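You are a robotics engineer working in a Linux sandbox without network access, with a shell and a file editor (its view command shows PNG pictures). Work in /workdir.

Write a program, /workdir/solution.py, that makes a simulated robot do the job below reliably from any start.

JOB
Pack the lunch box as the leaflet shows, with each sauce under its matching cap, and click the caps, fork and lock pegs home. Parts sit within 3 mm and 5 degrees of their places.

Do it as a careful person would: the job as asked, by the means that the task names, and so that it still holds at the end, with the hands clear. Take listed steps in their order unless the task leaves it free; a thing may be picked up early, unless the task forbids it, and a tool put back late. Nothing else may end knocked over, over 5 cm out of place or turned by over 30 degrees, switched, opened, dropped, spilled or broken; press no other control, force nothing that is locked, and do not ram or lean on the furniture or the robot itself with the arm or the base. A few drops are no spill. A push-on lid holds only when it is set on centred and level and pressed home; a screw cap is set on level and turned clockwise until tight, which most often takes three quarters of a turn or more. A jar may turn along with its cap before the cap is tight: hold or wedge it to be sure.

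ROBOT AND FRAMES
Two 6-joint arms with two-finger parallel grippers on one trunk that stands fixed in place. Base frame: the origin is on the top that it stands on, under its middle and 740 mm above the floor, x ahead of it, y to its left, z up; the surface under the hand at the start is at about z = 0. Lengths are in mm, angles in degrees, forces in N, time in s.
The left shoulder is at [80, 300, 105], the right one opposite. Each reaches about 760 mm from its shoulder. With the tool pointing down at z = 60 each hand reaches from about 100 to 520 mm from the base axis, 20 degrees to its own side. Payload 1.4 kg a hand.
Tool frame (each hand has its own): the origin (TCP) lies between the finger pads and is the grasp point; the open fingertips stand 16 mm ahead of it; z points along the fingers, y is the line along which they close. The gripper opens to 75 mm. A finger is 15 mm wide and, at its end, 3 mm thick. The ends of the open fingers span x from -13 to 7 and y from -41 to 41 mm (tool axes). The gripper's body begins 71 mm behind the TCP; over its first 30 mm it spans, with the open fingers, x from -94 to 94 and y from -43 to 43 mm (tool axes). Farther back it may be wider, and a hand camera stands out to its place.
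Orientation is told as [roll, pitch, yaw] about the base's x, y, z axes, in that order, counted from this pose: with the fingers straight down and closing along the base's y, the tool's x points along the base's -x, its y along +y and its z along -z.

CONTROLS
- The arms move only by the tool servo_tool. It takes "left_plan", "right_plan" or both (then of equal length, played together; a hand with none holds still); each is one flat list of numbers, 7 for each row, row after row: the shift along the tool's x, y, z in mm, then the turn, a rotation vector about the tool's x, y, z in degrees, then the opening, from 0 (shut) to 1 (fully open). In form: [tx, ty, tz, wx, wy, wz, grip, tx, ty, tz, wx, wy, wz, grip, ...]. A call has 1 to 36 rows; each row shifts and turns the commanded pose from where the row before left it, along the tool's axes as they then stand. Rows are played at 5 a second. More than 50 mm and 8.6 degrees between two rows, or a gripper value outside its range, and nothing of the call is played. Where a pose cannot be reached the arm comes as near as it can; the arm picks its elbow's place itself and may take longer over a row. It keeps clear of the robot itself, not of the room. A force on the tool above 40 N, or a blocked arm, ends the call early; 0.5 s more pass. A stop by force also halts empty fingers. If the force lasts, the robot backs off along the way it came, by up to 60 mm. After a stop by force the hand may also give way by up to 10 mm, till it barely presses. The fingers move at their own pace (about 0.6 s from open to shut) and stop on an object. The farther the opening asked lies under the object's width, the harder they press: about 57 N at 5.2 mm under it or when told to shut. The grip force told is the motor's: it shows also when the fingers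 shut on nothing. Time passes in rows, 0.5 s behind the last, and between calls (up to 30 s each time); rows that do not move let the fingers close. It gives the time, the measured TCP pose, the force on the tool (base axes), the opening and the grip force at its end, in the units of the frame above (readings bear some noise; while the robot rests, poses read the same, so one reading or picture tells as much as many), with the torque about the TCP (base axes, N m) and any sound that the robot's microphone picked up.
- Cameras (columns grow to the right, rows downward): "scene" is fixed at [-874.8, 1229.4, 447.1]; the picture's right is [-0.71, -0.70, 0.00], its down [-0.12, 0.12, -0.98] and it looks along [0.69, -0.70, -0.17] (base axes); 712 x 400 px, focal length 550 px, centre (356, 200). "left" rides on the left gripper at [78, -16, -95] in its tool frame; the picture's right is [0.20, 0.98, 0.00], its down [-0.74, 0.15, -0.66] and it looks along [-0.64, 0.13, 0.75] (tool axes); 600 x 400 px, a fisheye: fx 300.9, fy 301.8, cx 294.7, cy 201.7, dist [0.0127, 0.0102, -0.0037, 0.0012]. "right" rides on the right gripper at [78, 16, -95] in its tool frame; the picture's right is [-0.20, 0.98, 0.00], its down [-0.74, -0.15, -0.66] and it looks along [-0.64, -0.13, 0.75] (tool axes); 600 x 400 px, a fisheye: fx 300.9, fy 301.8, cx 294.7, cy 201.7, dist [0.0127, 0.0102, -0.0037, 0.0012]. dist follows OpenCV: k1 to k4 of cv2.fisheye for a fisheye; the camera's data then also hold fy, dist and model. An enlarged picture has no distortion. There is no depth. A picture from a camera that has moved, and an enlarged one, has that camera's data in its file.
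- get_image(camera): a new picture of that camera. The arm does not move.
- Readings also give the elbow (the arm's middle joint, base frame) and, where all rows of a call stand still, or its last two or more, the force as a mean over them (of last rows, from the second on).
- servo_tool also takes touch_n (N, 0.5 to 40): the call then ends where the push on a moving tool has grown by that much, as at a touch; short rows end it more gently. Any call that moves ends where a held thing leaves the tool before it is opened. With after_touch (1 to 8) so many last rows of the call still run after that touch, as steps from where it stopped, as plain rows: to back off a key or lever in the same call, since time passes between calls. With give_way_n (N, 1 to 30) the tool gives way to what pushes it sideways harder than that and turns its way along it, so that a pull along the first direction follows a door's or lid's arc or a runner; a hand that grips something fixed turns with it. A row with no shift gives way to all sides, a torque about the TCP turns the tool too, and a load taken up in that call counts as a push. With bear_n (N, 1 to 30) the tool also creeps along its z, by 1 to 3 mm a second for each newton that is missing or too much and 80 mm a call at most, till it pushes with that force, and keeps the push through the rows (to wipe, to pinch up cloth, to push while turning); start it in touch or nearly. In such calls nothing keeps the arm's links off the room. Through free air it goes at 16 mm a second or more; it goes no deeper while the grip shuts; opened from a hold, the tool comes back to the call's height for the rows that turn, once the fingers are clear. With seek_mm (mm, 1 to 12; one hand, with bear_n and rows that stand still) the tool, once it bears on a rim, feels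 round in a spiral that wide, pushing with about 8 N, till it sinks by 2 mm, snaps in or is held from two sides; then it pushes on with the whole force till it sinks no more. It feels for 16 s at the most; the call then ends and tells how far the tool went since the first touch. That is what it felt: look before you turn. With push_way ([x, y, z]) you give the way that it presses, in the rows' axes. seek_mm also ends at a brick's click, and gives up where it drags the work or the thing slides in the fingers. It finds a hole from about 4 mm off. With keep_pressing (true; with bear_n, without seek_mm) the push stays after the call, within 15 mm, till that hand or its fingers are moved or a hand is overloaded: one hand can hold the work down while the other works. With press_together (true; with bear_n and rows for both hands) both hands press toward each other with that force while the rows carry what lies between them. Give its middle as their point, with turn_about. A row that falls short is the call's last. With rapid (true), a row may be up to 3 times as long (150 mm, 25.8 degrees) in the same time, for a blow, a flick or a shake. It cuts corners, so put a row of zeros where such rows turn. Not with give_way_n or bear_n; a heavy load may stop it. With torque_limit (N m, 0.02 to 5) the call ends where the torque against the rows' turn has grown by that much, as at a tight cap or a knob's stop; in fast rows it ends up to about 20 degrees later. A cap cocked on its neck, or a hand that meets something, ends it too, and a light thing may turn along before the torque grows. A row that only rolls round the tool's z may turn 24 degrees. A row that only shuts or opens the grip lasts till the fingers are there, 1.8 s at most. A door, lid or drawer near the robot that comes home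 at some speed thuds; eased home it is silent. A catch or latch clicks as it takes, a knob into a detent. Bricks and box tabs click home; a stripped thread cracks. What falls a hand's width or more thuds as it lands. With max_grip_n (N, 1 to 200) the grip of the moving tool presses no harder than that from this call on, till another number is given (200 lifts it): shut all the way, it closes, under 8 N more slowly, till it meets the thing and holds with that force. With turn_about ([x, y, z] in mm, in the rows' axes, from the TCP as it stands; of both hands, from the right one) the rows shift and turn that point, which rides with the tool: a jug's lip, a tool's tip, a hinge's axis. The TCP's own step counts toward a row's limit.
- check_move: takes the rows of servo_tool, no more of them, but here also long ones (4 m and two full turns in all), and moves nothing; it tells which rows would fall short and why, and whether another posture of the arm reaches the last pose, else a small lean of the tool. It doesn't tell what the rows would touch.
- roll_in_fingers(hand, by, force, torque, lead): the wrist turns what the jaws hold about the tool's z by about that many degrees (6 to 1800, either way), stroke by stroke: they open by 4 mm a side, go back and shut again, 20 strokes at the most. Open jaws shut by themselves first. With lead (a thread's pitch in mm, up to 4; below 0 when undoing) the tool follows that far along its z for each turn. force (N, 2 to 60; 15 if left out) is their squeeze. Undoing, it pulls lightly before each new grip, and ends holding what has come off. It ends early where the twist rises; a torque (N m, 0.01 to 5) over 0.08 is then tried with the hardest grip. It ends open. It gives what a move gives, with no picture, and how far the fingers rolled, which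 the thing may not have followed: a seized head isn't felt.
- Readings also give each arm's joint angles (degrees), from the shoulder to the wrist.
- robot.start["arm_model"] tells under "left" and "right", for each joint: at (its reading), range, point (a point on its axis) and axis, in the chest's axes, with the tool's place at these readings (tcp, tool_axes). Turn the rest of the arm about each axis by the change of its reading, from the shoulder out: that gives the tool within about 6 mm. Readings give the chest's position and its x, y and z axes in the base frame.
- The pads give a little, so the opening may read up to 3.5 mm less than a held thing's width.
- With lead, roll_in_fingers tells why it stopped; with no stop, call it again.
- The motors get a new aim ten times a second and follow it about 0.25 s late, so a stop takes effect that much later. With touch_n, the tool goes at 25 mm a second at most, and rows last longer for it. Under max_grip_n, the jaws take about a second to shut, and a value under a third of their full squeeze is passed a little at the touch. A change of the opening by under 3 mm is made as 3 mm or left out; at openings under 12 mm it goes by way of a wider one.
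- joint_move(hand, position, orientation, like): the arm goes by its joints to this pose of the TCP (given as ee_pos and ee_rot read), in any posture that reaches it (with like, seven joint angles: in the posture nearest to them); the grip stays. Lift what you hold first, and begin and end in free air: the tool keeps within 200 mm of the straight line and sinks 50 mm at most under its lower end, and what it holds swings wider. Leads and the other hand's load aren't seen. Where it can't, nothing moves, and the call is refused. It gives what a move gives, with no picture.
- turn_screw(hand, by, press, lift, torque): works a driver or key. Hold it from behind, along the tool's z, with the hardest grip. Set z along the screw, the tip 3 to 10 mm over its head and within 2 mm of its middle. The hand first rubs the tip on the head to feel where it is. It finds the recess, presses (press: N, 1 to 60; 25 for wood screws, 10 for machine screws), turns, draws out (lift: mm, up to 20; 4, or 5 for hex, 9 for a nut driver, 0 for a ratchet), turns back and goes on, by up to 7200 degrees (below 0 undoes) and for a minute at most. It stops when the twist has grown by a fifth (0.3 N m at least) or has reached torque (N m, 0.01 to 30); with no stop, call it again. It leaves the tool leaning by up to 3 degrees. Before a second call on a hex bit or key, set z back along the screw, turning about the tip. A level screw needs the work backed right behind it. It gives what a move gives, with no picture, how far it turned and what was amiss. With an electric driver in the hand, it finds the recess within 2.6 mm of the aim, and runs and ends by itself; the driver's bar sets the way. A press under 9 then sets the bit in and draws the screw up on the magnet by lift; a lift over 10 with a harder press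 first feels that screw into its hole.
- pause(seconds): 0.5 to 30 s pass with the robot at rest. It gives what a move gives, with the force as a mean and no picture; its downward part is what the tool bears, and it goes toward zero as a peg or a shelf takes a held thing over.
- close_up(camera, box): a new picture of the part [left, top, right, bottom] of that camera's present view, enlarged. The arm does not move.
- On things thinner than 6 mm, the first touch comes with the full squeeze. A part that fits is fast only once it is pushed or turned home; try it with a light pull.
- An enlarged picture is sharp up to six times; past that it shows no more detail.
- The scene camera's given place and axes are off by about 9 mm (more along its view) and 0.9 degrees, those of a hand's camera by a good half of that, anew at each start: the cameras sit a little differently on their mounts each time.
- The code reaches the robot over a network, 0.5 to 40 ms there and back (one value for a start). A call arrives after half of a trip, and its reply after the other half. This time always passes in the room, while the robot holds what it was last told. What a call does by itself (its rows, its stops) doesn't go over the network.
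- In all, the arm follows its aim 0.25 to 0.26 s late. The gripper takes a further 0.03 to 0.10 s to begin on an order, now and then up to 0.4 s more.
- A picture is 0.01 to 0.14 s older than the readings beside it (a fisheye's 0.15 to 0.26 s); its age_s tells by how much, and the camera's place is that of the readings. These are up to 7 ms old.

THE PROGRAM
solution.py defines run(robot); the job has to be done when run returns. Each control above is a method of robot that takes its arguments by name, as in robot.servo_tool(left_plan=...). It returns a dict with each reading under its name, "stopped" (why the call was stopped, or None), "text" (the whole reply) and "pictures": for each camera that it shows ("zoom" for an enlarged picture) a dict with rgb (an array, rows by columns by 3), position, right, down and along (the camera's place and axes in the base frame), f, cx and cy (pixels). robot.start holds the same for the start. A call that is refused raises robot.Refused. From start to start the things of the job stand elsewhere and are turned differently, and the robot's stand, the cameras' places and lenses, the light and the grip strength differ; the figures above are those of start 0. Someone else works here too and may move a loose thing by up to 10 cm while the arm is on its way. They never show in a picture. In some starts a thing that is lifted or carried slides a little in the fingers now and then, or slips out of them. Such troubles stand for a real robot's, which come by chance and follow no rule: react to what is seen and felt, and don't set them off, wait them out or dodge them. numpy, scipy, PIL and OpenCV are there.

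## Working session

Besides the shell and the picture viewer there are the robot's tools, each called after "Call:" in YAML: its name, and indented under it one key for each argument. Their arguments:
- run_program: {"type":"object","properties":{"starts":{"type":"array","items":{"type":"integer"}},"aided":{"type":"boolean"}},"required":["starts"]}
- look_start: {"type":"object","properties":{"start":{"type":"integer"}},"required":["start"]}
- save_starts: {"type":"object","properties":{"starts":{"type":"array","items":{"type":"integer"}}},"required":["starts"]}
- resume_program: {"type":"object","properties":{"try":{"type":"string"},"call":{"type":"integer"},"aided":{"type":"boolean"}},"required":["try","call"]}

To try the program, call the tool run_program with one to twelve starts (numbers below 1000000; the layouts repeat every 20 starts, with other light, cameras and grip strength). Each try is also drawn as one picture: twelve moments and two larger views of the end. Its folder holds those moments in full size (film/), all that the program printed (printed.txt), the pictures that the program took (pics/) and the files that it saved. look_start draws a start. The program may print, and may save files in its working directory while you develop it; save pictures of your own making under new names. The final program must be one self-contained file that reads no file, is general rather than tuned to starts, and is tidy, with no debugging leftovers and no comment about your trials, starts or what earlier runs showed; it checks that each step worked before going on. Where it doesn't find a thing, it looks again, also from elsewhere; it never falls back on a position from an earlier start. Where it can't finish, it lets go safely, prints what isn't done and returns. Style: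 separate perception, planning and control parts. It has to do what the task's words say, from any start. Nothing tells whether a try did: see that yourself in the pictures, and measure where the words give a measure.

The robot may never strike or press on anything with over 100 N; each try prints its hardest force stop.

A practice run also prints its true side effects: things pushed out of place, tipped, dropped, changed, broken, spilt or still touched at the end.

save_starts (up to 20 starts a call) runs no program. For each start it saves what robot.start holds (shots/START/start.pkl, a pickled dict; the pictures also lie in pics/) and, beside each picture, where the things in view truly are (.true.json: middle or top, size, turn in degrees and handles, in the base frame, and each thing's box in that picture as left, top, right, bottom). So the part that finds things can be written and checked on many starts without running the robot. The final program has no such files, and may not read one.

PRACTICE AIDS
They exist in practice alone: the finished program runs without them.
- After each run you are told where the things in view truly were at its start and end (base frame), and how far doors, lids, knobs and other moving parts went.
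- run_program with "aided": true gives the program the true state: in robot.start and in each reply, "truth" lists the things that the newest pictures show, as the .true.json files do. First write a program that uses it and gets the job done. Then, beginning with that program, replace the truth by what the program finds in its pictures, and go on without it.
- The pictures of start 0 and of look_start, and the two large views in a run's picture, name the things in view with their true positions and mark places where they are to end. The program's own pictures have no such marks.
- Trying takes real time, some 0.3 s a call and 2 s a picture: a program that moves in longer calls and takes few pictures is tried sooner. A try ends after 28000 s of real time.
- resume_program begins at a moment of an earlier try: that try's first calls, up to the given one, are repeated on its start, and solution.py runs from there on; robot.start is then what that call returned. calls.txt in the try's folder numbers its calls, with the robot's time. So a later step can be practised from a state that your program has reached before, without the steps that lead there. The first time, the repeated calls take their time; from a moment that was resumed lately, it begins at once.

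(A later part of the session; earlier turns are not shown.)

Call:
run_program:
  starts: [52,53,54,55,56,57,58,59,60,61,62,63]
  aided: true

```text
start 52: the program ran to its end; ended at 1503 s after 732 calls; force stops 0; side effects: none; picture: runs/054_start52/film.png
truly, at the start (base frame, mm): lunch box middle [323.0, -85.0, 33.0], turned -91.0 degrees; ice pack middle [416.0, 285.0, 12.0], turned -90.0 degrees; rolled lettuce wrap middle [346.0, 284.0, 20.0], turned -90.0 degrees; long divider middle [286.0, 272.0, 30.0], turned -90.0 degrees; short divider middle [287.0, 137.0, 30.0], turned -90.0 degrees; ketchup pot middle [231.0, 267.0, 26.0], turned -90.0 degrees; mustard pot middle [232.0, 197.0, 26.0], turned -90.0 degrees; mayo pot middle [231.0, 337.0, 27.0], turned -90.0 degrees; lunch box lid middle [326.0, -331.0, 20.0], turned -77.0 degrees; red pot cap middle [300.0, -486.0, 10.0], turned -77.0 degrees; yellow pot cap middle [432.0, -456.0, 10.0], turned -77.0 degrees; white pot cap middle [366.0, -471.0, 10.0], turned -77.0 degrees; lunch fork middle [203.0, -350.0, 17.0], turned -77.0 degrees; lock peg middle [417.0, 138.0, 19.0], turned -90.0 degrees; lock peg middle [352.0, 138.0, 19.0], turned -90.0 degrees; first lunch tray middle [325.0, 232.0, 9.0], turned -90.0 degrees
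truly, at the end (base frame, mm): lunch box middle [205.0, -59.0, 33.0], turned 151.0 degrees; lunch box lid middle [205.0, -59.0, 76.0], turned 151.0 degrees; lunch fork middle [219.0, -19.0, 81.0], turned 151.0 degrees; lock peg middle [162.0, -136.0, 71.0], turned -58.0 degrees; lock peg middle [248.0, 17.0, 71.0], turned -163.0 degrees; second lunch tray middle [315.0, -373.0, 7.0], turned -77.0 degrees; first lunch tray middle [325.0, 232.0, 9.0], turned -90.0 degrees; green napkin middle [271.0, 507.0, 17.0], its own corners [[352.0, 569.0, 1.0], [296.0, 468.0, 1.0], [278.0, 361.0, 0.0], [160.0, 589.0, 1.0]], 40% lying open; lunch box leaflet middle [608.0, -58.0, 133.0], turned -89.0 degrees
missing ['short divider'] box [325.0 -89.7] -91@61
found short divider@235 [290 133 29] 0 true [287 137 30] 0
@497 Trying again: the white cap is not where it was
The lunch box is packed.

start 53: the program ran to its end; ended at 1085 s after 670 calls; force stops 0; side effects: none; picture: runs/054_start53/film.png
truly, at the start (base frame, mm): lunch box middle [276.0, 10.0, 33.0], turned 92.0 degrees; ice pack middle [423.0, 370.0, 12.0], turned -93.0 degrees; rolled lettuce wrap middle [354.0, 374.0, 20.0], turned -93.0 degrees; long divider middle [293.0, 365.0, 30.0], turned -93.0 degrees; short divider middle [286.0, 230.0, 30.0], turned -93.0 degrees; ketchup pot middle [238.0, 363.0, 26.0], turned -93.0 degrees; mustard pot middle [234.0, 293.0, 26.0], turned -93.0 degrees; mayo pot middle [241.0, 433.0, 27.0], turned -93.0 degrees; mini shaker middle [229.0, 223.0, 29.0], turned -93.0 degrees; lunch box lid middle [344.0, -240.0, 20.0], turned -85.0 degrees; red pot cap middle [296.0, -390.0, 10.0], turned -85.0 degrees; yellow pot cap middle [432.0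, -378.0, 10.0], turned -85.0 degrees; white pot cap middle [364.0, -384.0, 10.0], turned -85.0 degrees; lunch fork middle [220.0, -242.0, 17.0], turned -85.0 degrees; lock peg middle [416.0, 224.0, 19.0], turned -93.0 degrees; lock peg middle [351.0, 227.0, 19.0], turned -93.0 degrees
truly, at the end (base frame, mm): lunch box middle [208.0, -1.0, 33.0], turned 45.0 degrees; lunch box lid middle [207.0, -1.0, 76.0], turned 45.0 degrees; lunch fork middle [243.0, -25.0, 81.0], turned 45.0 degrees; lock peg middle [270.0, -63.0, 72.0], turned -93.0 degrees; lock peg middle [146.0, 62.0, 71.0], turned -17.0 degrees; first lunch tray middle [329.0, 323.0, 9.0], turned -93.0 degrees; second lunch tray middle [328.0, -280.0, 7.0], turned -85.0 degrees; green napkin middle [271.0, 607.0, 17.0], its own corners [[352.0, 669.0, 1.0], [296.0, 568.0, 1.0], [278.0, 461.0, 0.0], [160.0, 689.0, 1.0]], 40% lying open; lunch box leaflet middle [595.0, 47.0, 133.0], turned -87.0 degrees
missing [] box [279.7 9.0] 92@40
The lunch box is packed.

start 54: the program ran to its end; ended at 1164 s after 761 calls; force stops 0; side effects: none; picture: runs/054_start54/film.png
truly, at the start (base frame, mm): lunch box middle [281.0, 25.0, 33.0], turned 157.0 degrees; ice pack middle [417.0, 387.0, 12.0], turned -90.0 degrees; rolled lettuce wrap middle [347.0, 387.0, 20.0], turned -90.0 degrees; long divider middle [287.0, 375.0, 31.0], turned -90.0 degrees; short divider middle [287.0, 240.0, 30.0], turned -90.0 degrees; ketchup pot middle [232.0, 370.0, 26.0], turned -90.0 degrees; mustard pot middle [232.0, 300.0, 26.0], turned -90.0 degrees; mayo pot middle [232.0, 440.0, 27.0], turned -90.0 degrees; mini shaker middle [230.0, 230.0, 29.0], turned -90.0 degrees; lunch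 box lid middle [342.0, -238.0, 20.0], turned -92.0 degrees; red pot cap middle [276.0, -381.0, 10.0], turned -92.0 degrees; yellow pot cap middle [412.0, -386.0, 10.0], turned -92.0 degrees; white pot cap middle [344.0, -383.0, 10.0], turned -92.0 degrees; lunch fork middle [218.0, -225.0, 17.0], turned -92.0 degrees; lock peg middle [417.0, 240.0, 19.0], turned -90.0 degrees; lock peg middle [352.0, 240.0, 19.0], turned -90.0 degrees
truly, at the end (base frame, mm): lunch box middle [224.0, -4.0, 33.0], turned 165.0 degrees; lunch box lid middle [224.0, -4.0, 76.0], turned 165.0 degrees; lunch fork middle [227.0, 39.0, 81.0], turned 165.0 degrees; lock peg middle [247.0, 80.0, 71.0], turned 44.0 degrees; lock peg middle [200.0, -89.0, 71.0], turned -45.0 degrees; first lunch tray middle [325.0, 335.0, 10.0], turned -90.0 degrees; second lunch tray middle [321.0, -275.0, 7.0], turned -92.0 degrees; green napkin middle [271.0, 607.0, 17.0], its own corners [[352.0, 669.0, 1.0], [296.0, 568.0, 1.0], [279.0, 461.0, 0.0], [160.0, 689.0, 1.0]], 40% lying open; lunch box leaflet middle [573.0, 101.0, 133.0], turned -88.0 degrees
missing [] box [268.2 28.7] 157@42
@158 Trying again: stopped in row 1 (left hand): the held thing left the tool; the commanded pose is now the measured one
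The lunch box is packed.

start 55: the program ran to its end; ended at 1095 s after 693 calls; force stops 0; side effects: none; picture: runs/054_start55/film.png
truly, at the start (base frame, mm): lunch box middle [318.0, 39.0, 33.0], turned -73.0 degrees; ice pack middle [417.0, 387.0, 12.0], turned -90.0 degrees; rolled lettuce wrap middle [347.0, 387.0, 20.0], turned -90.0 degrees; long divider middle [287.0, 375.0, 31.0], turned -90.0 degrees; short divider middle [287.0, 240.0, 30.0], turned -90.0 degrees; ketchup pot middle [232.0, 370.0, 26.0], turned -90.0 degrees; mustard pot middle [232.0, 300.0, 26.0], turned -90.0 degrees; mayo pot middle [232.0, 440.0, 27.0], turned -90.0 degrees; lunch box lid middle [345.0, -212.0, 20.0], turned -91.0 degrees; red pot cap middle [281.0, -355.0, 10.0], turned -91.0 degrees; yellow pot cap middle [417.0, -359.0, 10.0], turned -91.0 degrees; white pot cap middle [349.0, -357.0, 10.0], turned -91.0 degrees; lunch fork middle [221.0, -200.0, 17.0], turned -91.0 degrees; lock peg middle [417.0, 240.0, 19.0], turned -90.0 degrees; lock peg middle [352.0, 240.0, 19.0], turned -90.0 degrees; first lunch tray middle [325.0, 335.0, 9.0], turned -90.0 degrees
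truly, at the end (base frame, mm): lunch box middle [229.0, 21.0, 33.0], turned -179.0 degrees; lunch box lid middle [229.0, 22.0, 76.0], turned -179.0 degrees; lunch fork middle [220.0, 64.0, 81.0], turned -179.0 degrees; lock peg middle [228.0, 110.0, 71.0], turned -59.0 degrees; lock peg middle [230.0, -67.0, 71.0], turned 165.0 degrees; first lunch tray middle [325.0, 335.0, 10.0], turned -90.0 degrees; second lunch tray middle [324.0, -249.0, 7.0], turned -91.0 degrees; green napkin middle [271.0, 608.0, 17.0], its own corners [[352.0, 669.0, 1.0], [296.0, 568.0, 1.0], [279.0, 461.0, 0.0], [160.0, 689.0, 1.0]], 40% lying open
missing [] box [320.6 37.6] -74@38
The lunch box is packed.

start 56: the program ran to its end; ended at 1130 s after 708 calls; force stops 0; side effects: none; picture: runs/054_start56/film.png
truly, at the start (base frame, mm): lunch box middle [271.0, 33.0, 33.0], turned 165.0 degrees; ice pack middle [410.0, 384.0, 12.0], turned -88.0 degrees; rolled lettuce wrap middle [341.0, 380.0, 20.0], turned -88.0 degrees; long divider middle [281.0, 366.0, 30.0], turned -88.0 degrees; short divider middle [287.0, 231.0, 30.0], turned -88.0 degrees; ketchup pot middle [226.0, 359.0, 26.0], turned -88.0 degrees; mustard pot middle [229.0, 289.0, 26.0], turned -88.0 degrees; mayo pot middle [223.0, 428.0, 27.0], turned -88.0 degrees; mini shaker middle [230.0, 219.0, 29.0], turned -88.0 degrees; lunch box lid middle [339.0, -239.0, 20.0], turned -100.0 degrees; red pot cap middle [253.0, -371.0, 10.0], turned -100.0 degrees; yellow pot cap middle [387.0, -395.0, 10.0], turned -100.0 degrees; white pot cap middle [320.0, -383.0, 10.0], turned -100.0 degrees; lunch fork middle [218.0, -208.0, 17.0], turned -100.0 degrees; lock peg middle [417.0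, 237.0, 19.0], turned -88.0 degrees; lock peg middle [352.0, 234.0, 19.0], turned -88.0 degrees
truly, at the end (base frame, mm): lunch box middle [205.0, -2.0, 33.0], turned 165.0 degrees; lunch box lid middle [205.0, -2.0, 76.0], turned 165.0 degrees; lunch fork middle [208.0, 41.0, 81.0], turned 165.0 degrees; lock peg middle [228.0, 83.0, 71.0], turned -56.0 degrees; lock peg middle [182.0, -87.0, 71.0], turned -177.0 degrees; first lunch tray middle [321.0, 328.0, 9.0], turned -88.0 degrees; second lunch tray middle [312.0, -273.0, 7.0], turned -100.0 degrees; green napkin middle [271.0, 607.0, 17.0], its own corners [[352.0, 669.0, 1.0], [296.0, 568.0, 1.0], [279.0, 461.0, 0.0], [160.0, 689.0, 1.0]], 40% lying open; lunch box leaflet middle [586.0, 70.0, 133.0], turned -92.0 degrees
missing [] box [277.5 35.5] 165@40
The lunch box is packed.

start 57: the program ran to its end; ended at 1166 s after 719 calls; force stops 0; side effects: none; picture: runs/054_start57/film.png
truly, at the start (base frame, mm): lunch box middle [258.0, -79.0, 33.0], turned 90.0 degrees; ice pack middle [417.0, 287.0, 12.0], turned -90.0 degrees; rolled lettuce wrap middle [347.0, 287.0, 20.0], turned -90.0 degrees; long divider middle [287.0, 275.0, 31.0], turned -90.0 degrees; short divider middle [287.0, 140.0, 30.0], turned -90.0 degrees; ketchup pot middle [232.0, 270.0, 26.0], turned -90.0 degrees; mustard pot middle [232.0, 200.0, 26.0], turned -90.0 degrees; mayo pot middle [232.0, 340.0, 27.0], turned -90.0 degrees; mini shaker middle [230.0, 130.0, 29.0], turned -90.0 degrees; lunch box lid middle [359.0, -326.0, 20.0], turned -86.0 degrees; red pot cap middle [309.0, -475.0, 10.0], turned -86.0 degrees; yellow pot cap middle [445.0, -465.0, 10.0], turned -86.0 degrees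; white pot cap middle [377.0, -470.0, 10.0], turned -86.0 degrees; lunch fork middle [235.0, -326.0, 17.0], turned -86.0 degrees; lock peg middle [417.0, 140.0, 19.0], turned -90.0 degrees; lock peg middle [352.0, 140.0, 19.0], turned -90.0 degrees
truly, at the end (base frame, mm): lunch box middle [213.0, -80.0, 33.0], turned 135.0 degrees; lunch box lid middle [214.0, -80.0, 76.0], turned 135.0 degrees; lunch fork middle [238.0, -45.0, 81.0], turned 135.0 degrees; lock peg middle [276.0, -18.0, 71.0], turned -107.0 degrees; lock peg middle [151.0, -142.0, 71.0], turned -166.0 degrees; first lunch tray middle [325.0, 235.0, 9.0], turned -90.0 degrees; second lunch tray middle [342.0, -365.0, 7.0], turned -86.0 degrees; green napkin middle [271.0, 507.0, 17.0], its own corners [[352.0, 569.0, 1.0], [296.0, 468.0, 1.0], [279.0, 361.0, 0.0], [160.0, 589.0, 1.0]], 40% lying open
missing [] box [256.7 -78.5] 90@42
The lunch box is packed.

start 58: the program ran to its end; ended at 1047 s after 651 calls; force stops 0; side effects: none; picture: runs/054_start58/film.png
truly, at the start (base frame, mm): lunch box middle [325.0, 97.0, 33.0], turned 9.0 degrees; ice pack middle [417.0, 437.0, 12.0], turned -90.0 degrees; rolled lettuce wrap middle [347.0, 437.0, 20.0], turned -90.0 degrees; long divider middle [287.0, 425.0, 31.0], turned -90.0 degrees; short divider middle [287.0, 290.0, 30.0], turned -90.0 degrees; ketchup pot middle [232.0, 420.0, 26.0], turned -90.0 degrees; mustard pot middle [232.0, 350.0, 26.0], turned -90.0 degrees; mayo pot middle [232.0, 490.0, 27.0], turned -90.0 degrees; mini shaker middle [230.0, 280.0, 29.0], turned -90.0 degrees; lunch box lid middle [333.0, -169.0, 20.0], turned -74.0 degrees; red pot cap middle [315.0, -326.0, 10.0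], turned -74.0 degrees; yellow pot cap middle [446.0, -288.0, 10.0], turned -74.0 degrees; white pot cap middle [380.0, -307.0, 10.0], turned -74.0 degrees; lunch fork middle [212.0, -195.0, 17.0], turned -74.0 degrees; lock peg middle [417.0, 290.0, 19.0], turned -90.0 degrees; lock peg middle [352.0, 290.0, 19.0], turned -90.0 degrees
truly, at the end (base frame, mm): lunch box middle [205.0, 36.0, 33.0], turned 44.0 degrees; lunch box lid middle [204.0, 36.0, 76.0], turned 44.0 degrees; lunch fork middle [240.0, 11.0, 81.0], turned 44.0 degrees; lock peg middle [144.0, 99.0, 71.0], turned -92.0 degrees; lock peg middle [267.0, -27.0, 71.0], turned -150.0 degrees; first lunch tray middle [325.0, 385.0, 10.0], turned -90.0 degrees; second lunch tray middle [325.0, -211.0, 7.0], turned -74.0 degrees; green napkin middle [271.0, 658.0, 17.0], its own corners [[352.0, 719.0, 1.0], [296.0, 618.0, 1.0], [279.0, 511.0, 0.0], [160.0, 739.0, 1.0]], 40% lying open; lunch box leaflet middle [607.0, 99.0, 133.0], turned -89.0 degrees
missing [] box [331.1 98.8] 10@39
The lunch box is packed.

start 59: the program ran to its end; ended at 1244 s after 724 calls; force stops 0; side effects: none; picture: runs/054_start59/film.png
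truly, at the start (base frame, mm): lunch box middle [282.0, -96.0, 33.0], turned -90.0 degrees; ice pack middle [362.0, 277.0, 12.0], turned -86.0 degrees; rolled lettuce wrap middle [292.0, 273.0, 20.0], turned -86.0 degrees; long divider middle [233.0, 257.0, 30.0], turned -86.0 degrees; short divider middle [241.0, 123.0, 30.0], turned -86.0 degrees; ketchup pot middle [178.0, 249.0, 26.0], turned -86.0 degrees; mustard pot middle [183.0, 179.0, 26.0], turned -86.0 degrees; mayo pot middle [174.0, 318.0, 26.0], turned -86.0 degrees; lunch box lid middle [317.0, -327.0, 20.0], turned -94.0 degrees; red pot cap middle [246.0, -467.0, 10.0], turned -94.0 degrees; yellow pot cap middle [381.0, -477.0, 10.0], turned -94.0 degrees; white pot cap middle [313.0, -472.0, 10.0], turned -94.0 degrees; lunch fork middle [194.0, -309.0, 17.0], turned -94.0 degrees; lock peg middle [371.0, 131.0, 19.0], turned -86.0 degrees; lock peg middle [306.0, 127.0, 19.0], turned -86.0 degrees; second lunch tray middle [294.0, -363.0, 7.0], turned -94.0 degrees
truly, at the end (base frame, mm): lunch box middle [209.0, -59.0, 33.0], turned -179.0 degrees; lunch box lid middle [209.0, -58.0, 76.0], turned -179.0 degrees; lunch fork middle [201.0, -16.0, 81.0], turned -179.0 degrees; lock peg middle [210.0, -147.0, 71.0], turned -26.0 degrees; lock peg middle [208.0, 29.0, 71.0], turned -116.0 degrees; second lunch tray middle [294.0, -363.0, 7.0], turned -94.0 degrees; first lunch tray middle [273.0, 220.0, 9.0], turned -86.0 degrees; green napkin middle [221.0, 507.0, 17.0], its own corners [[302.0, 569.0, 1.0], [246.0, 468.0, 1.0], [229.0, 361.0, 0.0], [110.0, 589.0, 1.0]], 40% lying open
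missing [] box [280.9 -95.3] -90@50
found fork@596 [360 -77 5] 1 true [361 -76 6] 0
The lunch box is packed.

start 60: the program ran to its end; ended at 1155 s after 718 calls; force stops 0; side effects: none; picture: runs/054_start60/film.png
truly, at the start (base frame, mm): lunch box middle [342.0, 25.0, 33.0], turned 97.0 degrees; ice pack middle [410.0, 371.0, 12.0], turned -88.0 degrees; rolled lettuce wrap middle [340.0, 368.0, 20.0], turned -88.0 degrees; long divider middle [281.0, 354.0, 30.0], turned -88.0 degrees; short divider middle [285.0, 219.0, 30.0], turned -88.0 degrees; ketchup pot middle [226.0, 347.0, 26.0], turned -88.0 degrees; mustard pot middle [228.0, 277.0, 26.0], turned -88.0 degrees; mayo pot middle [223.0, 417.0, 26.0], turned -88.0 degrees; mini shaker middle [229.0, 207.0, 29.0], turned -88.0 degrees; lunch box lid middle [359.0, -229.0, 20.0], turned -92.0 degrees; red pot cap middle [294.0, -372.0, 10.0], turned -92.0 degrees; yellow pot cap middle [430.0, -376.0, 10.0], turned -92.0 degrees; white pot cap middle [362.0, -374.0, 10.0], turned -92.0 degrees; lunch fork middle [236.0, -216.0, 17.0], turned -92.0 degrees; lock peg middle [415.0, 224.0, 19.0], turned -88.0 degrees; lock peg middle [350.0, 221.0, 19.0], turned -88.0 degrees
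truly, at the end (base frame, mm): lunch box middle [215.0, 3.0, 33.0], turned 164.0 degrees; lunch box lid middle [215.0, 3.0, 76.0], turned 165.0 degrees; lunch fork middle [218.0, 46.0, 81.0], turned 165.0 degrees; lock peg middle [238.0, 87.0, 71.0], turned 121.0 degrees; lock peg middle [191.0, -82.0, 71.0], turned -149.0 degrees; first lunch tray middle [320.0, 315.0, 9.0], turned -88.0 degrees; second lunch tray middle [338.0, -266.0, 7.0], turned -92.0 degrees; green napkin middle [271.0, 607.0, 17.0], its own corners [[352.0, 669.0, 1.0], [296.0, 568.0, 1.0], [278.0, 461.0, 1.0], [160.0, 689.0, 1.0]], 40% lying open; lunch box leaflet middle [605.0, 53.0, 133.0], turned -89.0 degrees
missing [] box [339.0 25.0] 97@44
@136 Trying again: stopped in row 3 (left hand): the held thing left the tool; the commanded pose is now the measured one
@157 Trying again: stopped in row 2 (left hand): the held thing left the tool; the commanded pose is now the measured one
@175 Trying again: stopped in row 2 (left hand): the held thing left the tool; the commanded pose is now the measured one
The lunch box is packed.

start 61: the program ran to its end; ended at 1196 s after 769 calls; force stops 0; side effects: none; picture: runs/054_start61/film.png
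truly, at the start (base frame, mm): lunch box middle [381.0, 51.0, 33.0], turned -82.0 degrees; ice pack middle [417.0, 387.0, 12.0], turned -90.0 degrees; rolled lettuce wrap middle [347.0, 387.0, 20.0], turned -90.0 degrees; long divider middle [287.0, 375.0, 31.0], turned -90.0 degrees; short divider middle [287.0, 240.0, 30.0], turned -90.0 degrees; ketchup pot middle [232.0, 370.0, 26.0], turned -90.0 degrees; mustard pot middle [232.0, 300.0, 26.0], turned -90.0 degrees; mayo pot middle [232.0, 440.0, 27.0], turned -90.0 degrees; mini shaker middle [230.0, 230.0, 29.0], turned -90.0 degrees; lunch box lid middle [354.0, -250.0, 20.0], turned -96.0 degrees; red pot cap middle [278.0, -388.0, 10.0], turned -96.0 degrees; yellow pot cap middle [413.0, -402.0, 10.0], turned -96.0 degrees; white pot cap middle [345.0, -395.0, 10.0], turned -96.0 degrees; lunch fork middle [231.0, -228.0, 17.0], turned -96.0 degrees; lock peg middle [417.0, 240.0, 19.0], turned -90.0 degrees; lock peg middle [352.0, 240.0, 19.0], turned -90.0 degrees
truly, at the end (base frame, mm): lunch box middle [219.0, -3.0, 33.0], turned 165.0 degrees; lunch box lid middle [219.0, -2.0, 76.0], turned 165.0 degrees; lunch fork middle [222.0, 40.0, 81.0], turned 165.0 degrees; lock peg middle [196.0, -87.0, 71.0], turned 136.0 degrees; lock peg middle [242.0, 82.0, 71.0], turned 75.0 degrees; first lunch tray middle [325.0, 335.0, 9.0], turned -90.0 degrees; second lunch tray middle [330.0, -286.0, 7.0], turned -96.0 degrees; green napkin middle [271.0, 608.0, 17.0], its own corners [[352.0, 669.0, 1.0], [296.0, 568.0, 1.0], [279.0, 461.0, 0.0], [160.0, 689.0, 1.0]], 40% lying open; lunch box leaflet middle [605.0, 45.0, 133.0], turned -90.0 degrees
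missing [] box [371.1 53.0] -82@44
@132 Trying again: stopped in row 2 (left hand): the held thing left the tool; the commanded pose is now the measured one
@150 Trying again: stopped in row 2 (left hand): the held thing left the tool; the commanded pose is now the measured one
@172 Trying again: stopped in row 1 (left hand): the held thing left the tool; the commanded pose is now the measured one
@439 Trying again: the red cap does not go in
The lunch box is packed.

start 62: the program ran to its end; ended at 1100 s after 670 calls; force stops 0; side effects: none; picture: runs/054_start62/film.png
truly, at the start (base frame, mm): lunch box middle [336.0, 5.0, 33.0], turned -4.0 degrees; ice pack middle [414.0, 372.0, 12.0], turned -89.0 degrees; rolled lettuce wrap middle [344.0, 371.0, 20.0], turned -89.0 degrees; long divider middle [284.0, 358.0, 30.0], turned -89.0 degrees; short divider middle [286.0, 224.0, 30.0], turned -89.0 degrees; ketchup pot middle [229.0, 353.0, 26.0], turned -89.0 degrees; mustard pot middle [230.0, 283.0, 26.0], turned -89.0 degrees; mayo pot middle [228.0, 423.0, 26.0], turned -89.0 degrees; mini shaker middle [229.0, 213.0, 29.0], turned -89.0 degrees; lunch box lid middle [326.0, -248.0, 20.0], turned -76.0 degrees; red pot cap middle [300.0, -403.0, 10.0], turned -76.0 degrees; yellow pot cap middle [433.0, -371.0, 10.0], turned -76.0 degrees; white pot cap middle [367.0, -387.0, 10.0], turned -76.0 degrees; lunch fork middle [203.0, -268.0, 17.0], turned -76.0 degrees; lock peg middle [416.0, 225.0, 19.0], turned -89.0 degrees; lock peg middle [351.0, 224.0, 19.0], turned -89.0 degrees
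truly, at the end (base frame, mm): lunch box middle [212.0, -25.0, 33.0], turned 44.0 degrees; lunch box lid middle [213.0, -24.0, 76.0], turned 44.0 degrees; lunch fork middle [247.0, -49.0, 81.0], turned 43.0 degrees; lock peg middle [152.0, 39.0, 71.0], turned -165.0 degrees; lock peg middle [273.0, -89.0, 71.0], turned 180.0 degrees; first lunch tray middle [323.0, 319.0, 9.0], turned -89.0 degrees; second lunch tray middle [315.0, -290.0, 7.0], turned -76.0 degrees; green napkin middle [271.0, 607.0, 17.0], its own corners [[352.0, 669.0, 1.0], [296.0, 568.0, 1.0], [279.0, 461.0, 0.0], [160.0, 689.0, 1.0]], 40% lying open; lunch box leaflet middle [592.0, 82.0, 133.0], turned -89.0 degrees
missing [] box [335.9 7.1] -4@42
@113 Trying again: stopped in row 2 (left hand): the held thing left the tool; the commanded pose is now the measured one
The lunch box is packed.

start 63: the program ran to its end; ended at 1264 s after 734 calls; force stops 0; side effects: none; picture: runs/054_start63/film.png
truly, at the start (base frame, mm): lunch box middle [302.0, -72.0, 33.0], turned -100.0 degrees; ice pack middle [372.0, 279.0, 12.0], turned -89.0 degrees; rolled lettuce wrap middle [302.0, 278.0, 20.0], turned -89.0 degrees; long divider middle [242.0, 264.0, 30.0], turned -89.0 degrees; short divider middle [245.0, 129.0, 30.0], turned -89.0 degrees; ketchup pot middle [187.0, 258.0, 26.0], turned -89.0 degrees; mustard pot middle [189.0, 188.0, 26.0], turned -89.0 degrees; mayo pot middle [185.0, 328.0, 26.0], turned -89.0 degrees; mini shaker middle [188.0, 118.0, 29.0], turned -89.0 degrees; lunch box lid middle [290.0, -325.0, 20.0], turned -81.0 degrees; red pot cap middle [252.0, -477.0, 10.0], turned -81.0 degrees; yellow pot cap middle [387.0, -456.0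, 10.0], turned -81.0 degrees; white pot cap middle [320.0, -467.0, 10.0], turned -81.0 degrees; lunch fork middle [167.0, -335.0, 17.0], turned -81.0 degrees; lock peg middle [375.0, 132.0, 19.0], turned -89.0 degrees; lock peg middle [310.0, 131.0, 19.0], turned -89.0 degrees
truly, at the end (base frame, mm): lunch box middle [202.0, -64.0, 33.0], turned 151.0 degrees; lunch box lid middle [202.0, -65.0, 76.0], turned 151.0 degrees; lunch fork middle [216.0, -24.0, 81.0], turned 150.0 degrees; lock peg middle [245.0, 13.0, 71.0], turned -88.0 degrees; lock peg middle [158.0, -141.0, 71.0], turned -43.0 degrees; second lunch tray middle [277.0, -365.0, 7.0], turned -81.0 degrees; first lunch tray middle [281.0, 225.0, 9.0], turned -89.0 degrees; green napkin middle [221.0, 507.0, 17.0], its own corners [[302.0, 569.0, 1.0], [246.0, 468.0, 1.0], [228.0, 361.0, 0.0], [110.0, 589.0, 1.0]], 40% lying open; lunch box leaflet middle [563.0, -43.0, 133.0], turned -87.0 degrees
missing [] box [306.3 -72.9] -100@44
@106 Trying again: the ice pack does not go in
@301 Trying again: the mustard pot is not where it was
found fork@610 [255 -391 9] 0 true [251 -389 10] 0
The lunch box is packed.
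```

```bash
cd /workdir; python3 dev/sc.py 054; cat dev/sc.py; for s in 52 59 60 61 63; do echo == $s; grep -v "^  " runs/054_start$s/trace.txt | cut -c1-170; done
```

```text
054_start52 ice(1,0,0|0,0) wrap(0,1,0|0,0) long(-1,0,0|0,0) short(0,0,0|0,0) ketchup(-1,1,0|0,0) mustard(-1,1,0|0,0) mayo(-1,0,0|0,0) lid(0,0,0|0,0) redC(0,2,1|0,0) yellowC(-1,1,1|0,0) whiteC(-1,0,0|0,0) fork(-1,0,0|0,0) shaker(0,0,0|0,0) peg+(0,0,0|0,1) peg-(-1,1,0|0,2)
054_start53 ice(0,-1,0|0,0) wrap(1,1,0|-1,0) long(0,1,0|0,0) short(0,0,0|0,0) ketchup(0,1,0|0,0) mustard(0,0,0|0,0) mayo(1,0,0|0,0) shaker(1,0,0|0,0) lid(-1,1,0|0,0) redC(0,1,1|0,0) yellowC(0,0,0|0,0) whiteC(1,0,0|0,0) fork(0,0,0|0,0) peg+(1,0,0|0,0) peg-(0,0,1|0,0)
054_start54 ice(1,0,0|0,0) wrap(0,0,0|-1,0) long(1,0,0|0,0) short(0,0,0|-1,0) ketchup(0,1,0|0,0) mustard(0,1,0|0,0) mayo(0,1,0|0,0) shaker(1,0,0|0,0) lid(0,0,0|0,0) redC(0,1,0|0,0) yellowC(0,1,0|0,0) whiteC(0,1,1|0,0) fork(1,0,0|0,0) peg+(1,0,0|0,0) peg-(0,1,0|0,1)
054_start55 ice(0,-1,0|-1,0) wrap(1,-1,0|-1,0) long(0,0,0|0,0) short(-1,0,0|-1,0) ketchup(-1,0,0|0,0) mustard(-1,0,0|0,0) mayo(-1,-1,0|0,0) lid(0,-1,0|0,0) redC(-1,0,1|0,0) yellowC(-1,0,0|0,0) whiteC(-1,-1,0|0,0) fork(1,-1,0|0,0) shaker(0,0,0|0,0) peg+(1,0,0|0,0) peg-(-1,-1,0|0,1)
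054_start56 ice(-1,-1,0|0,0) wrap(0,1,0|0,0) long(0,0,0|0,0) short(-1,1,0|0,0) ketchup(-1,0,0|0,0) mustard(1,0,0|0,0) mayo(-1,0,0|0,0) shaker(0,-1,0|0,0) lid(0,0,0|0,0) redC(-1,0,0|0,0) yellowC(1,0,0|0,0) whiteC(-1,0,0|0,0) fork(1,0,0|0,0) peg+(0,0,0|0,0) peg-(0,0,0|0,0)
054_start57 ice(1,-1,0|-1,0) wrap(0,0,0|-1,0) long(0,-1,0|0,0) short(-1,-1,0|-1,0) ketchup(-1,0,0|0,0) mustard(-1,-1,0|0,0) mayo(0,-1,0|0,0) shaker(0,-1,0|0,0) lid(-1,-1,0|0,0) redC(-1,0,0|0,0) yellowC(-1,-1,0|0,0) whiteC(0,-1,0|0,0) fork(-1,0,0|0,0) peg+(0,0,0|0,0) peg-(-1,0,0|0,1)
054_start58 ice(0,0,0|0,0) wrap(-1,0,0|0,0) long(-1,0,0|1,0) short(1,1,0|0,0) ketchup(0,-1,0|0,0) mustard(0,0,0|0,0) mayo(0,0,0|0,0) shaker(-1,1,0|0,0) lid(-1,1,0|0,0) redC(0,-1,0|0,0) yellowC(0,0,0|0,0) whiteC(0,-1,0|0,0) fork(0,0,0|0,0) peg+(0,0,0|0,2) peg-(1,0,0|0,0)
054_start59 ice(1,-1,0|0,0) wrap(1,0,0|0,0) long(0,0,0|0,0) short(0,0,0|0,0) ketchup(0,0,0|0,0) mustard(0,0,0|0,0) mayo(-1,0,0|0,0) lid(0,-1,0|0,0) redC(0,0,0|0,0) yellowC(0,0,0|0,0) whiteC(-1,0,1|0,0) fork(0,-1,0|0,0) shaker(-1,0,0|0,0) peg+(1,0,0|0,0) peg-(-1,0,0|0,0)
054_start60 ice(0,-1,0|0,0) wrap(-1,0,0|1,0) long(-1,1,0|0,0) short(0,2,0|1,0) ketchup(0,0,0|0,0) mustard(1,0,0|0,0) mayo(-1,0,0|0,0) shaker(1,0,0|0,0) lid(0,0,0|1,0) redC(0,0,0|0,0) yellowC(1,0,0|0,0) whiteC(0,0,1|0,0) fork(1,0,0|1,0) peg+(0,0,0|0,0) peg-(1,1,0|0,0)
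054_start61 ice(0,-1,0|0,0) wrap(0,-1,0|0,0) long(0,0,0|0,0) short(1,0,0|0,0) ketchup(0,-1,0|0,0) mustard(0,0,0|0,0) mayo(0,-1,0|0,0) shaker(1,0,0|0,0) lid(0,-1,0|0,0) redC(0,-1,0|0,0) yellowC(0,0,0|0,0) whiteC(0,-1,0|0,0) fork(1,0,0|0,0) peg+(0,-1,0|0,2) peg-(0,0,0|0,1)
054_start62 ice(2,-1,0|0,0) wrap(1,0,0|-1,0) long(0,-1,0|0,0) short(0,-1,0|-1,0) ketchup(0,0,0|0,0) mustard(1,0,0|0,0) mayo(1,0,0|0,0) shaker(0,0,0|0,0) lid(1,0,0|0,0) redC(0,0,1|0,0) yellowC(1,0,0|0,0) whiteC(0,-1,1|0,0) fork(1,0,0|-1,0) peg+(1,0,0|0,0) peg-(-1,0,0|0,0)
054_start63 ice(0,-1,0|0,0) wrap(0,1,0|-1,0) long(-1,0,0|0,0) short(0,0,0|0,0) ketchup(0,0,0|0,0) mustard(-1,1,0|0,0) mayo(-1,0,0|0,0) shaker(0,0,0|0,0) lid(0,1,0|0,0) redC(0,0,0|0,0) yellowC(-1,1,0|0,0) whiteC(-1,0,1|0,0) fork(-1,0,0|-1,0) peg+(1,1,0|0,0) peg-(0,0,0|0,1)
"""sc.py run...: last true pose of each part in the box's frame (dx dy dz yaw tilt)"""
import sys,glob,pickle,numpy as np
SEAT={'ice pack':(0,42,12,0),'wrap':(0,42,36,0),'long div':(0,5,30,0),'short div':(53,-34.5,30,90),'pot':(None,-36,26,None),'cap':(None,-36,46,None),'shaker':(75,-36,29,None),'lid':(0,0,76,0),'fork':(7.7,-42,81,0),'peg':(0,None,71,None)}
def w(a,p): return (a+p/2)%p-p/2
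def score(d):
    L,N=pickle.load(open(d+'/log.pkl','rb'));last={};box=None
    for i,(n,k,r) in enumerate(L):
        tr=r.get('truth') or []
        box=([t for t in tr if t['name']=='lunch box'] or [box])[0]
        if not box: continue
        a=np.radians(box['yaw']);Rm=np.array([[np.cos(a),np.sin(a)],[-np.sin(a),np.cos(a)]])
        for t in tr:
            key=[s for s in SEAT if s in t['name']]
            if not key: continue
            p=np.r_[Rm@(np.array(t['centre'][:2])-box['centre'][:2]),t['centre'][2]];key=key[-1];nm=t['name']
            if key=='peg':
                if abs(p[0])>30 or abs(p[1])>110: continue
                nm+='+' if p[1]>0 else '-'
            x,y,z,yaw=SEAT[key]
            if x is None: x=min((-68,-22,24),key=lambda v:abs(v-p[0]))
            if y is None: y=88*np.sign(p[1])
            last[nm]=(p-(x,y,z),0 if yaw is None else w(t['yaw']-box['yaw']-yaw,360 if key in('lid','fork') else 180),t.get('tilt'),x)
    out=[]
    for nm,(e,yaw,tilt,x) in last.items():
        bad=np.linalg.norm(e)>2.9 or abs(yaw)>4 or (tilt or 0)>4
        s=nm.replace('lunch ','').replace('rolled lettuce ','').replace(' pot cap','C').replace(' pot','').replace(' divider','').replace('mini ','').replace('lock ','').replace('box ','').replace(' pack','')
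        out.append(f"{'!!' if bad else ''}{s}({e[0]:.0f},{e[1]:.0f},{e[2]:.0f}|{yaw:.0f},{tilt})")
    return ' '.join(out).replace('-0,','0,').replace('-0|','0|')
if __name__=='__main__':
    for a in sys.argv[1:]:
        for d in sorted(glob.glob(f'/workdir/runs/{a}*')): print(d.split('/')[-1],score(d))
== 52
missing ['short divider'] box [325.0 -89.7] -91@61
[0@61] drag right -> [207.2 -62.5] 151
ice pack@89 left 0.96/299 yaw -90 lean -0 roll -0 w 29.5 F 21.7
[1@118] wrap@128 left 0.81/303 yaw 90 lean 6 roll 0 w 31.7 F 2.3
[2@152] long divider@163 left 0.87/352 yaw -90 lean 18 roll 0 w 11.2 F 26.6
[3@194]   locate@196 1 m -7 n 1 [255 430 12] 58
found short divider@235 [290 133 29] 0 true [287 137 30] 0
short divider@244 left 0.90/222 yaw -90 lean 12 roll -0 w 11.2 F 26.6
[4@268] ketchup pot@278 left 0.91/110 yaw 45 lean 18 roll 0 w 35.3 F 15.9
[5@303] mustard pot@314 left 0.93/114 yaw -75 lean 19 roll 1 w 34.9 F 14.8
[6@339] mayo pot@348 left 0.61/92 yaw 75 lean 17 roll -0 w 34.9 F 15.3
[7@373] red cap@383 right 0.97/115 yaw -30 lean 0 roll -0 w 40.3 F 15.7
[8@405] yellow cap@415 right 1.00/115 yaw -120 lean 1 roll 0 w 40.3 F 14.5
[9@433] white cap@443 right 0.98/116 yaw 75 lean -0 roll 0 w 40.3 F 14.5
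[9@492] TROUBLE@497 the white cap is not where it was
[9@500] white cap@509 right 0.85/83 yaw 117 lean 36 roll 8 w 40.7 F 9.0
[10@540] shaker@553 left 0.88/130 yaw 15 lean 18 roll -0 w 20.2 F 12.2
[11@586] lid@596 right 0.98/722 yaw -77 lean -0 roll -0 w 14.8 F 55.2
[12@614] fork@628 right 0.96/274 yaw -77 lean 0 roll 0 w 11.2 F 27.0
[13@658] lock peg@668 left 1.00/59 yaw -75 lean 18 roll -0 w 16.6 F 55.0
[14@689] lock peg@697 left 1.00/60 yaw 14 lean 7 roll -0 w 16.6 F 54.9
wall 2240 cpu 233 {'servo_tool': 1686, 'get_image': 289}
== 59
missing [] box [280.9 -95.3] -90@50
[0@50] drag right -> [207.2 -61.2] -179
ice pack@83 left 0.93/314 yaw -86 lean -0 roll -0 w 29.8 F 22.1
[1@123] wrap@134 left 0.77/327 yaw 94 lean -6 roll -0 w 31.4 F 2.9
[2@178] long divider@189 left 0.92/358 yaw -86 lean 18 roll -0 w 11.2 F 26.6
[3@229] short divider@238 left 0.84/206 yaw -87 lean 12 roll 0 w 11.4 F 27.2
[4@264] ketchup pot@274 left 0.89/115 yaw 15 lean -6 roll 0 w 34.9 F 17.0
[5@302] mustard pot@311 left 0.97/121 yaw -15 lean 12 roll 0 w 35.0 F 17.2
[6@341] mayo pot@352 left 0.88/142 yaw 45 lean -1 roll -0 w 35.0 F 16.1
[7@376] red cap@389 right 1.00/114 yaw -75 lean 12 roll -0 w 40.3 F 15.6
[8@424] yellow cap@434 right 0.97/120 yaw -45 lean 1 roll 0 w 40.4 F 10.9
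[9@469] white cap@478 right 0.93/110 yaw 30 lean 1 roll 0 w 39.8 F 17.1
[10@498] shaker@507 left 0.90/125 yaw -45 lean 6 roll 0 w 20.0 F 12.1
[11@539] lid@548 right 0.94/705 yaw 86 lean 0 roll 0 w 14.6 F 42.9
[12@565] fork@577 right 0.79/275 yaw 86 lean -36 roll 0 w 11.3 F 27.0 -> [358 -78 0] tilt 0 yaw -75 lean -35 roll 0
[12@589]   locate@592 1 m 331 n 1 [360 -78 6] 2
found fork@596 [360 -77 5] 1 true [361 -76 6] 0
fork@606 right 0.80/251 yaw -75 lean 1 roll -0 w 11.2 F 28.4
[13@640] lock peg@650 left 1.00/58 yaw -105 lean 18 roll -0 w 16.6 F 44.4
[14@687] lock peg@696 left 1.00/58 yaw -30 lean 6 roll 0 w 16.6 F 45.1
wall 1899 cpu 85 {'servo_tool': 1517, 'get_image': 268}
== 60
missing [] box [339.0 25.0] 97@44
[0@44] drag right -> [212.5 2.5] 165
ice pack@74 left 0.96/318 yaw -88 lean 0 roll -0 w 29.7 F 21.4
[1@107] wrap@117 left 0.79/334 yaw 92 lean -0 roll 0 w 31.3 F 2.5
TROUBLE@136 stopped in row 3 (left hand): the held thing left the tool; the commanded pose is now the measured one
[1@139]   see@141 0.71/231 0.99/461 0.99/461 chg [-0.0 0.1 0.2 -0.0 -0.1 -0.1] off [-1.6 -0.9 59.6 -0.0 0.0 0.5]
TROUBLE@157 stopped in row 2 (left hand): the held thing left the tool; the commanded pose is now the measured one
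[1@160]   see@162 0.74/246 0.99/465 0.99/465 chg [0.0 0.0 0.0 0.0 0.0 -0.0] off [0.8 -0.4 60.7 0.1 0.2 -0.0]
TROUBLE@175 stopped in row 2 (left hand): the held thing left the tool; the commanded pose is now the measured one
[1@178]   see@180 0.73/239 0.99/464 0.99/464 chg [0.1 0.0 0.1 -0.0 -0.1 0.0] off [-0.2 -0.0 59.7 -0.3 -0.2 0.0]
[2@198] long divider@210 left 0.90/387 yaw 92 lean 12 roll 0 w 11.2 F 26.8
[3@246] short divider@256 left 0.87/219 yaw -88 lean 6 roll 0 w 11.3 F 26.2
[4@296] ketchup pot@306 left 0.90/115 yaw 60 lean 0 roll -0 w 34.6 F 15.8
[5@337] mustard pot@346 left 0.85/107 yaw 30 lean 19 roll 0 w 34.7 F 16.3
[6@373] mayo pot@383 left 0.80/128 yaw 120 lean -1 roll 0 w 34.9 F 16.9
[7@411] red cap@420 right 0.95/124 yaw -45 lean 1 roll -1 w 40.5 F 11.1
[8@454] yellow cap@462 right 0.91/106 yaw -120 lean 1 roll 0 w 40.1 F 15.5
[9@492] white cap@500 right 1.00/120 yaw -75 lean 1 roll 0 w 40.1 F 14.6
[10@518] shaker@530 left 0.90/135 yaw -75 lean 16 roll -1 w 20.2 F 12.4
[11@565] lid@576 right 0.99/702 yaw -92 lean -0 roll 0 w 14.8 F 41.2
[12@596] fork@604 right 0.97/311 yaw 88 lean -0 roll 0 w 11.2 F 27.1
[13@636] lock peg@646 left 1.00/60 yaw -15 lean 12 roll 0 w 16.4 F 45.6
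[14@671] lock peg@683 left 1.00/55 yaw 75 lean 6 roll 0 w 16.4 F 43.3
wall 1816 cpu 53 {'servo_tool': 1464, 'get_image': 268}
== 61
missing [] box [371.1 53.0] -82@44
[0@44] drag left -> [209.3 -2.0] 165
ice pack@73 left 0.97/306 yaw 90 lean -0 roll -0 w 29.6 F 21.0
[1@107] wrap@116 left 0.82/350 yaw 90 lean -6 roll 0 w 31.6 F 2.5
TROUBLE@132 stopped in row 2 (left hand): the held thing left the tool; the commanded pose is now the measured one
[1@135]   see@137 0.82/240 0.99/423 0.99/423 chg [-0.2 0.1 0.5 0.0 0.2 -0.0] off [0.1 0.7 58.4 -0.1 -0.3 -0.0]
TROUBLE@150 stopped in row 2 (left hand): the held thing left the tool; the commanded pose is now the measured one
[1@153]   see@155 0.83/240 0.99/422 0.99/422 chg [-0.1 -0.0 0.3 -0.1 0.1 0.0] off [-0.3 0.5 57.3 0.0 -0.2 -0.1]
TROUBLE@172 stopped in row 1 (left hand): the held thing left the tool; the commanded pose is now the measured one
[1@175]   see@177 0.85/241 0.98/416 0.98/416 chg [-0.1 0.0 0.2 0.0 0.1 0.0] off [1.1 0.1 56.9 -0.2 -0.5 0.1]
[2@196] long divider@205 left 0.90/374 yaw 90 lean 12 roll 0 w 11.3 F 26.3
[3@237] short divider@245 left 0.83/211 yaw -90 lean 6 roll -0 w 11.3 F 26.4
[4@276] ketchup pot@285 left 0.98/125 yaw -15 lean -0 roll -0 w 34.8 F 15.7
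[5@318] mustard pot@330 left 0.82/103 yaw 30 lean 13 roll 0 w 34.8 F 15.5
[6@371] mayo pot@380 left 0.78/126 yaw 105 lean -1 roll 0 w 34.8 F 15.8
[7@404] red cap@413 right 0.97/120 yaw -60 lean 1 roll -0 w 40.0 F 10.1
TROUBLE@439 the red cap does not go in
[7@442]   see@444 0.71/76 0.99/306 1.00/36 chg [-0.3 0.5 0.2 -1.2 -0.7 0.1] off [-0.9 2.6 38.8 -0.7 -1.0 -0.2]
[8@473] yellow cap@482 right 0.93/122 yaw -45 lean 1 roll -0 w 40.0 F 16.0
[9@516] white cap@526 right 1.00/119 yaw 30 lean -0 roll -0 w 40.0 F 16.5
[10@569] shaker@581 left 0.95/145 yaw 0 lean 17 roll 0 w 20.3 F 12.8
[11@620] lid@629 right 0.97/707 yaw -95 lean 0 roll -0 w 14.5 F 40.8
[12@650] fork@658 right 0.97/324 yaw 85 lean -0 roll 0 w 11.3 F 26.6
[13@692] lock peg@704 left 1.00/60 yaw 60 lean 13 roll 0 w 16.5 F 50.2
[14@727] lock peg@736 left 0.93/54 yaw 45 lean 1 roll 1 w 16.5 F 50.8
wall 1942 cpu 51 {'servo_tool': 1597, 'get_image': 284}
== 63
missing [] box [306.3 -72.9] -100@44
[0@44] drag right -> [204.8 -64.0] 150
ice pack@77 left 0.96/298 yaw 91 lean 6 roll 0 w 29.6 F 21.7
TROUBLE@106 the ice pack does not go in
[0@109]   see@111 0.93/197 0.98/453 0.98/453 chg [-0.0 -0.1 0.0 -0.2 0.0 0.1] off [-1.1 -0.9 76.9 -0.0 0.2 0.1]
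[1@140] wrap@155 left 0.72/303 yaw -89 lean 6 roll 0 w 31.3 F 3.3
[2@179] long divider@190 left 0.85/313 yaw -89 lean 12 roll 0 w 11.3 F 26.1
[3@220] short divider@232 left 0.83/193 yaw -89 lean 12 roll 0 w 11.3 F 26.0
[4@257] ketchup pot@267 left 0.97/116 yaw 15 lean 18 roll 0 w 34.8 F 16.1
[5@296] TROUBLE@301 the mustard pot is not where it was
[5@304] mustard pot@314 left 0.98/118 yaw 30 lean 19 roll 0 w 34.8 F 17.0
[6@340] mayo pot@350 left 0.80/126 yaw 45 lean 5 roll -0 w 35.1 F 16.7
[7@382] red cap@393 right 0.98/116 yaw -60 lean 0 roll 0 w 40.3 F 16.7
[8@424] yellow cap@436 right 0.88/114 yaw -135 lean 0 roll 1 w 39.7 F 17.7
[9@475] white cap@487 right 0.98/116 yaw -90 lean 0 roll -0 w 40.0 F 15.0
[10@504] shaker@517 left 0.96/146 yaw -30 lean 17 roll 0 w 20.0 F 12.4
[11@551] lid@561 right 0.91/686 yaw -81 lean -6 roll 0 w 14.8 F 42.9
[12@584] fork@593 right 0.76/222 yaw -81 lean -35 roll -0 w 11.3 F 26.5 -> [254 -390 4] tilt 0 yaw 75 lean -35 roll 0
[12@604]   locate@606 1 m 364 n 1 [254 -391 11] 2
found fork@610 [255 -391 9] 0 true [251 -389 10] 0
fork@621 right 0.97/253 yaw 75 lean -0 roll 0 w 11.0 F 27.3
[13@654] lock peg@667 left 1.00/58 yaw -90 lean 18 roll -0 w 16.5 F 43.4
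[14@692] lock peg@702 left 1.00/58 yaw -90 lean 12 roll -0 w 16.5 F 43.3
wall 1877 cpu 59 {'servo_tool': 1542, 'get_image': 257}
```

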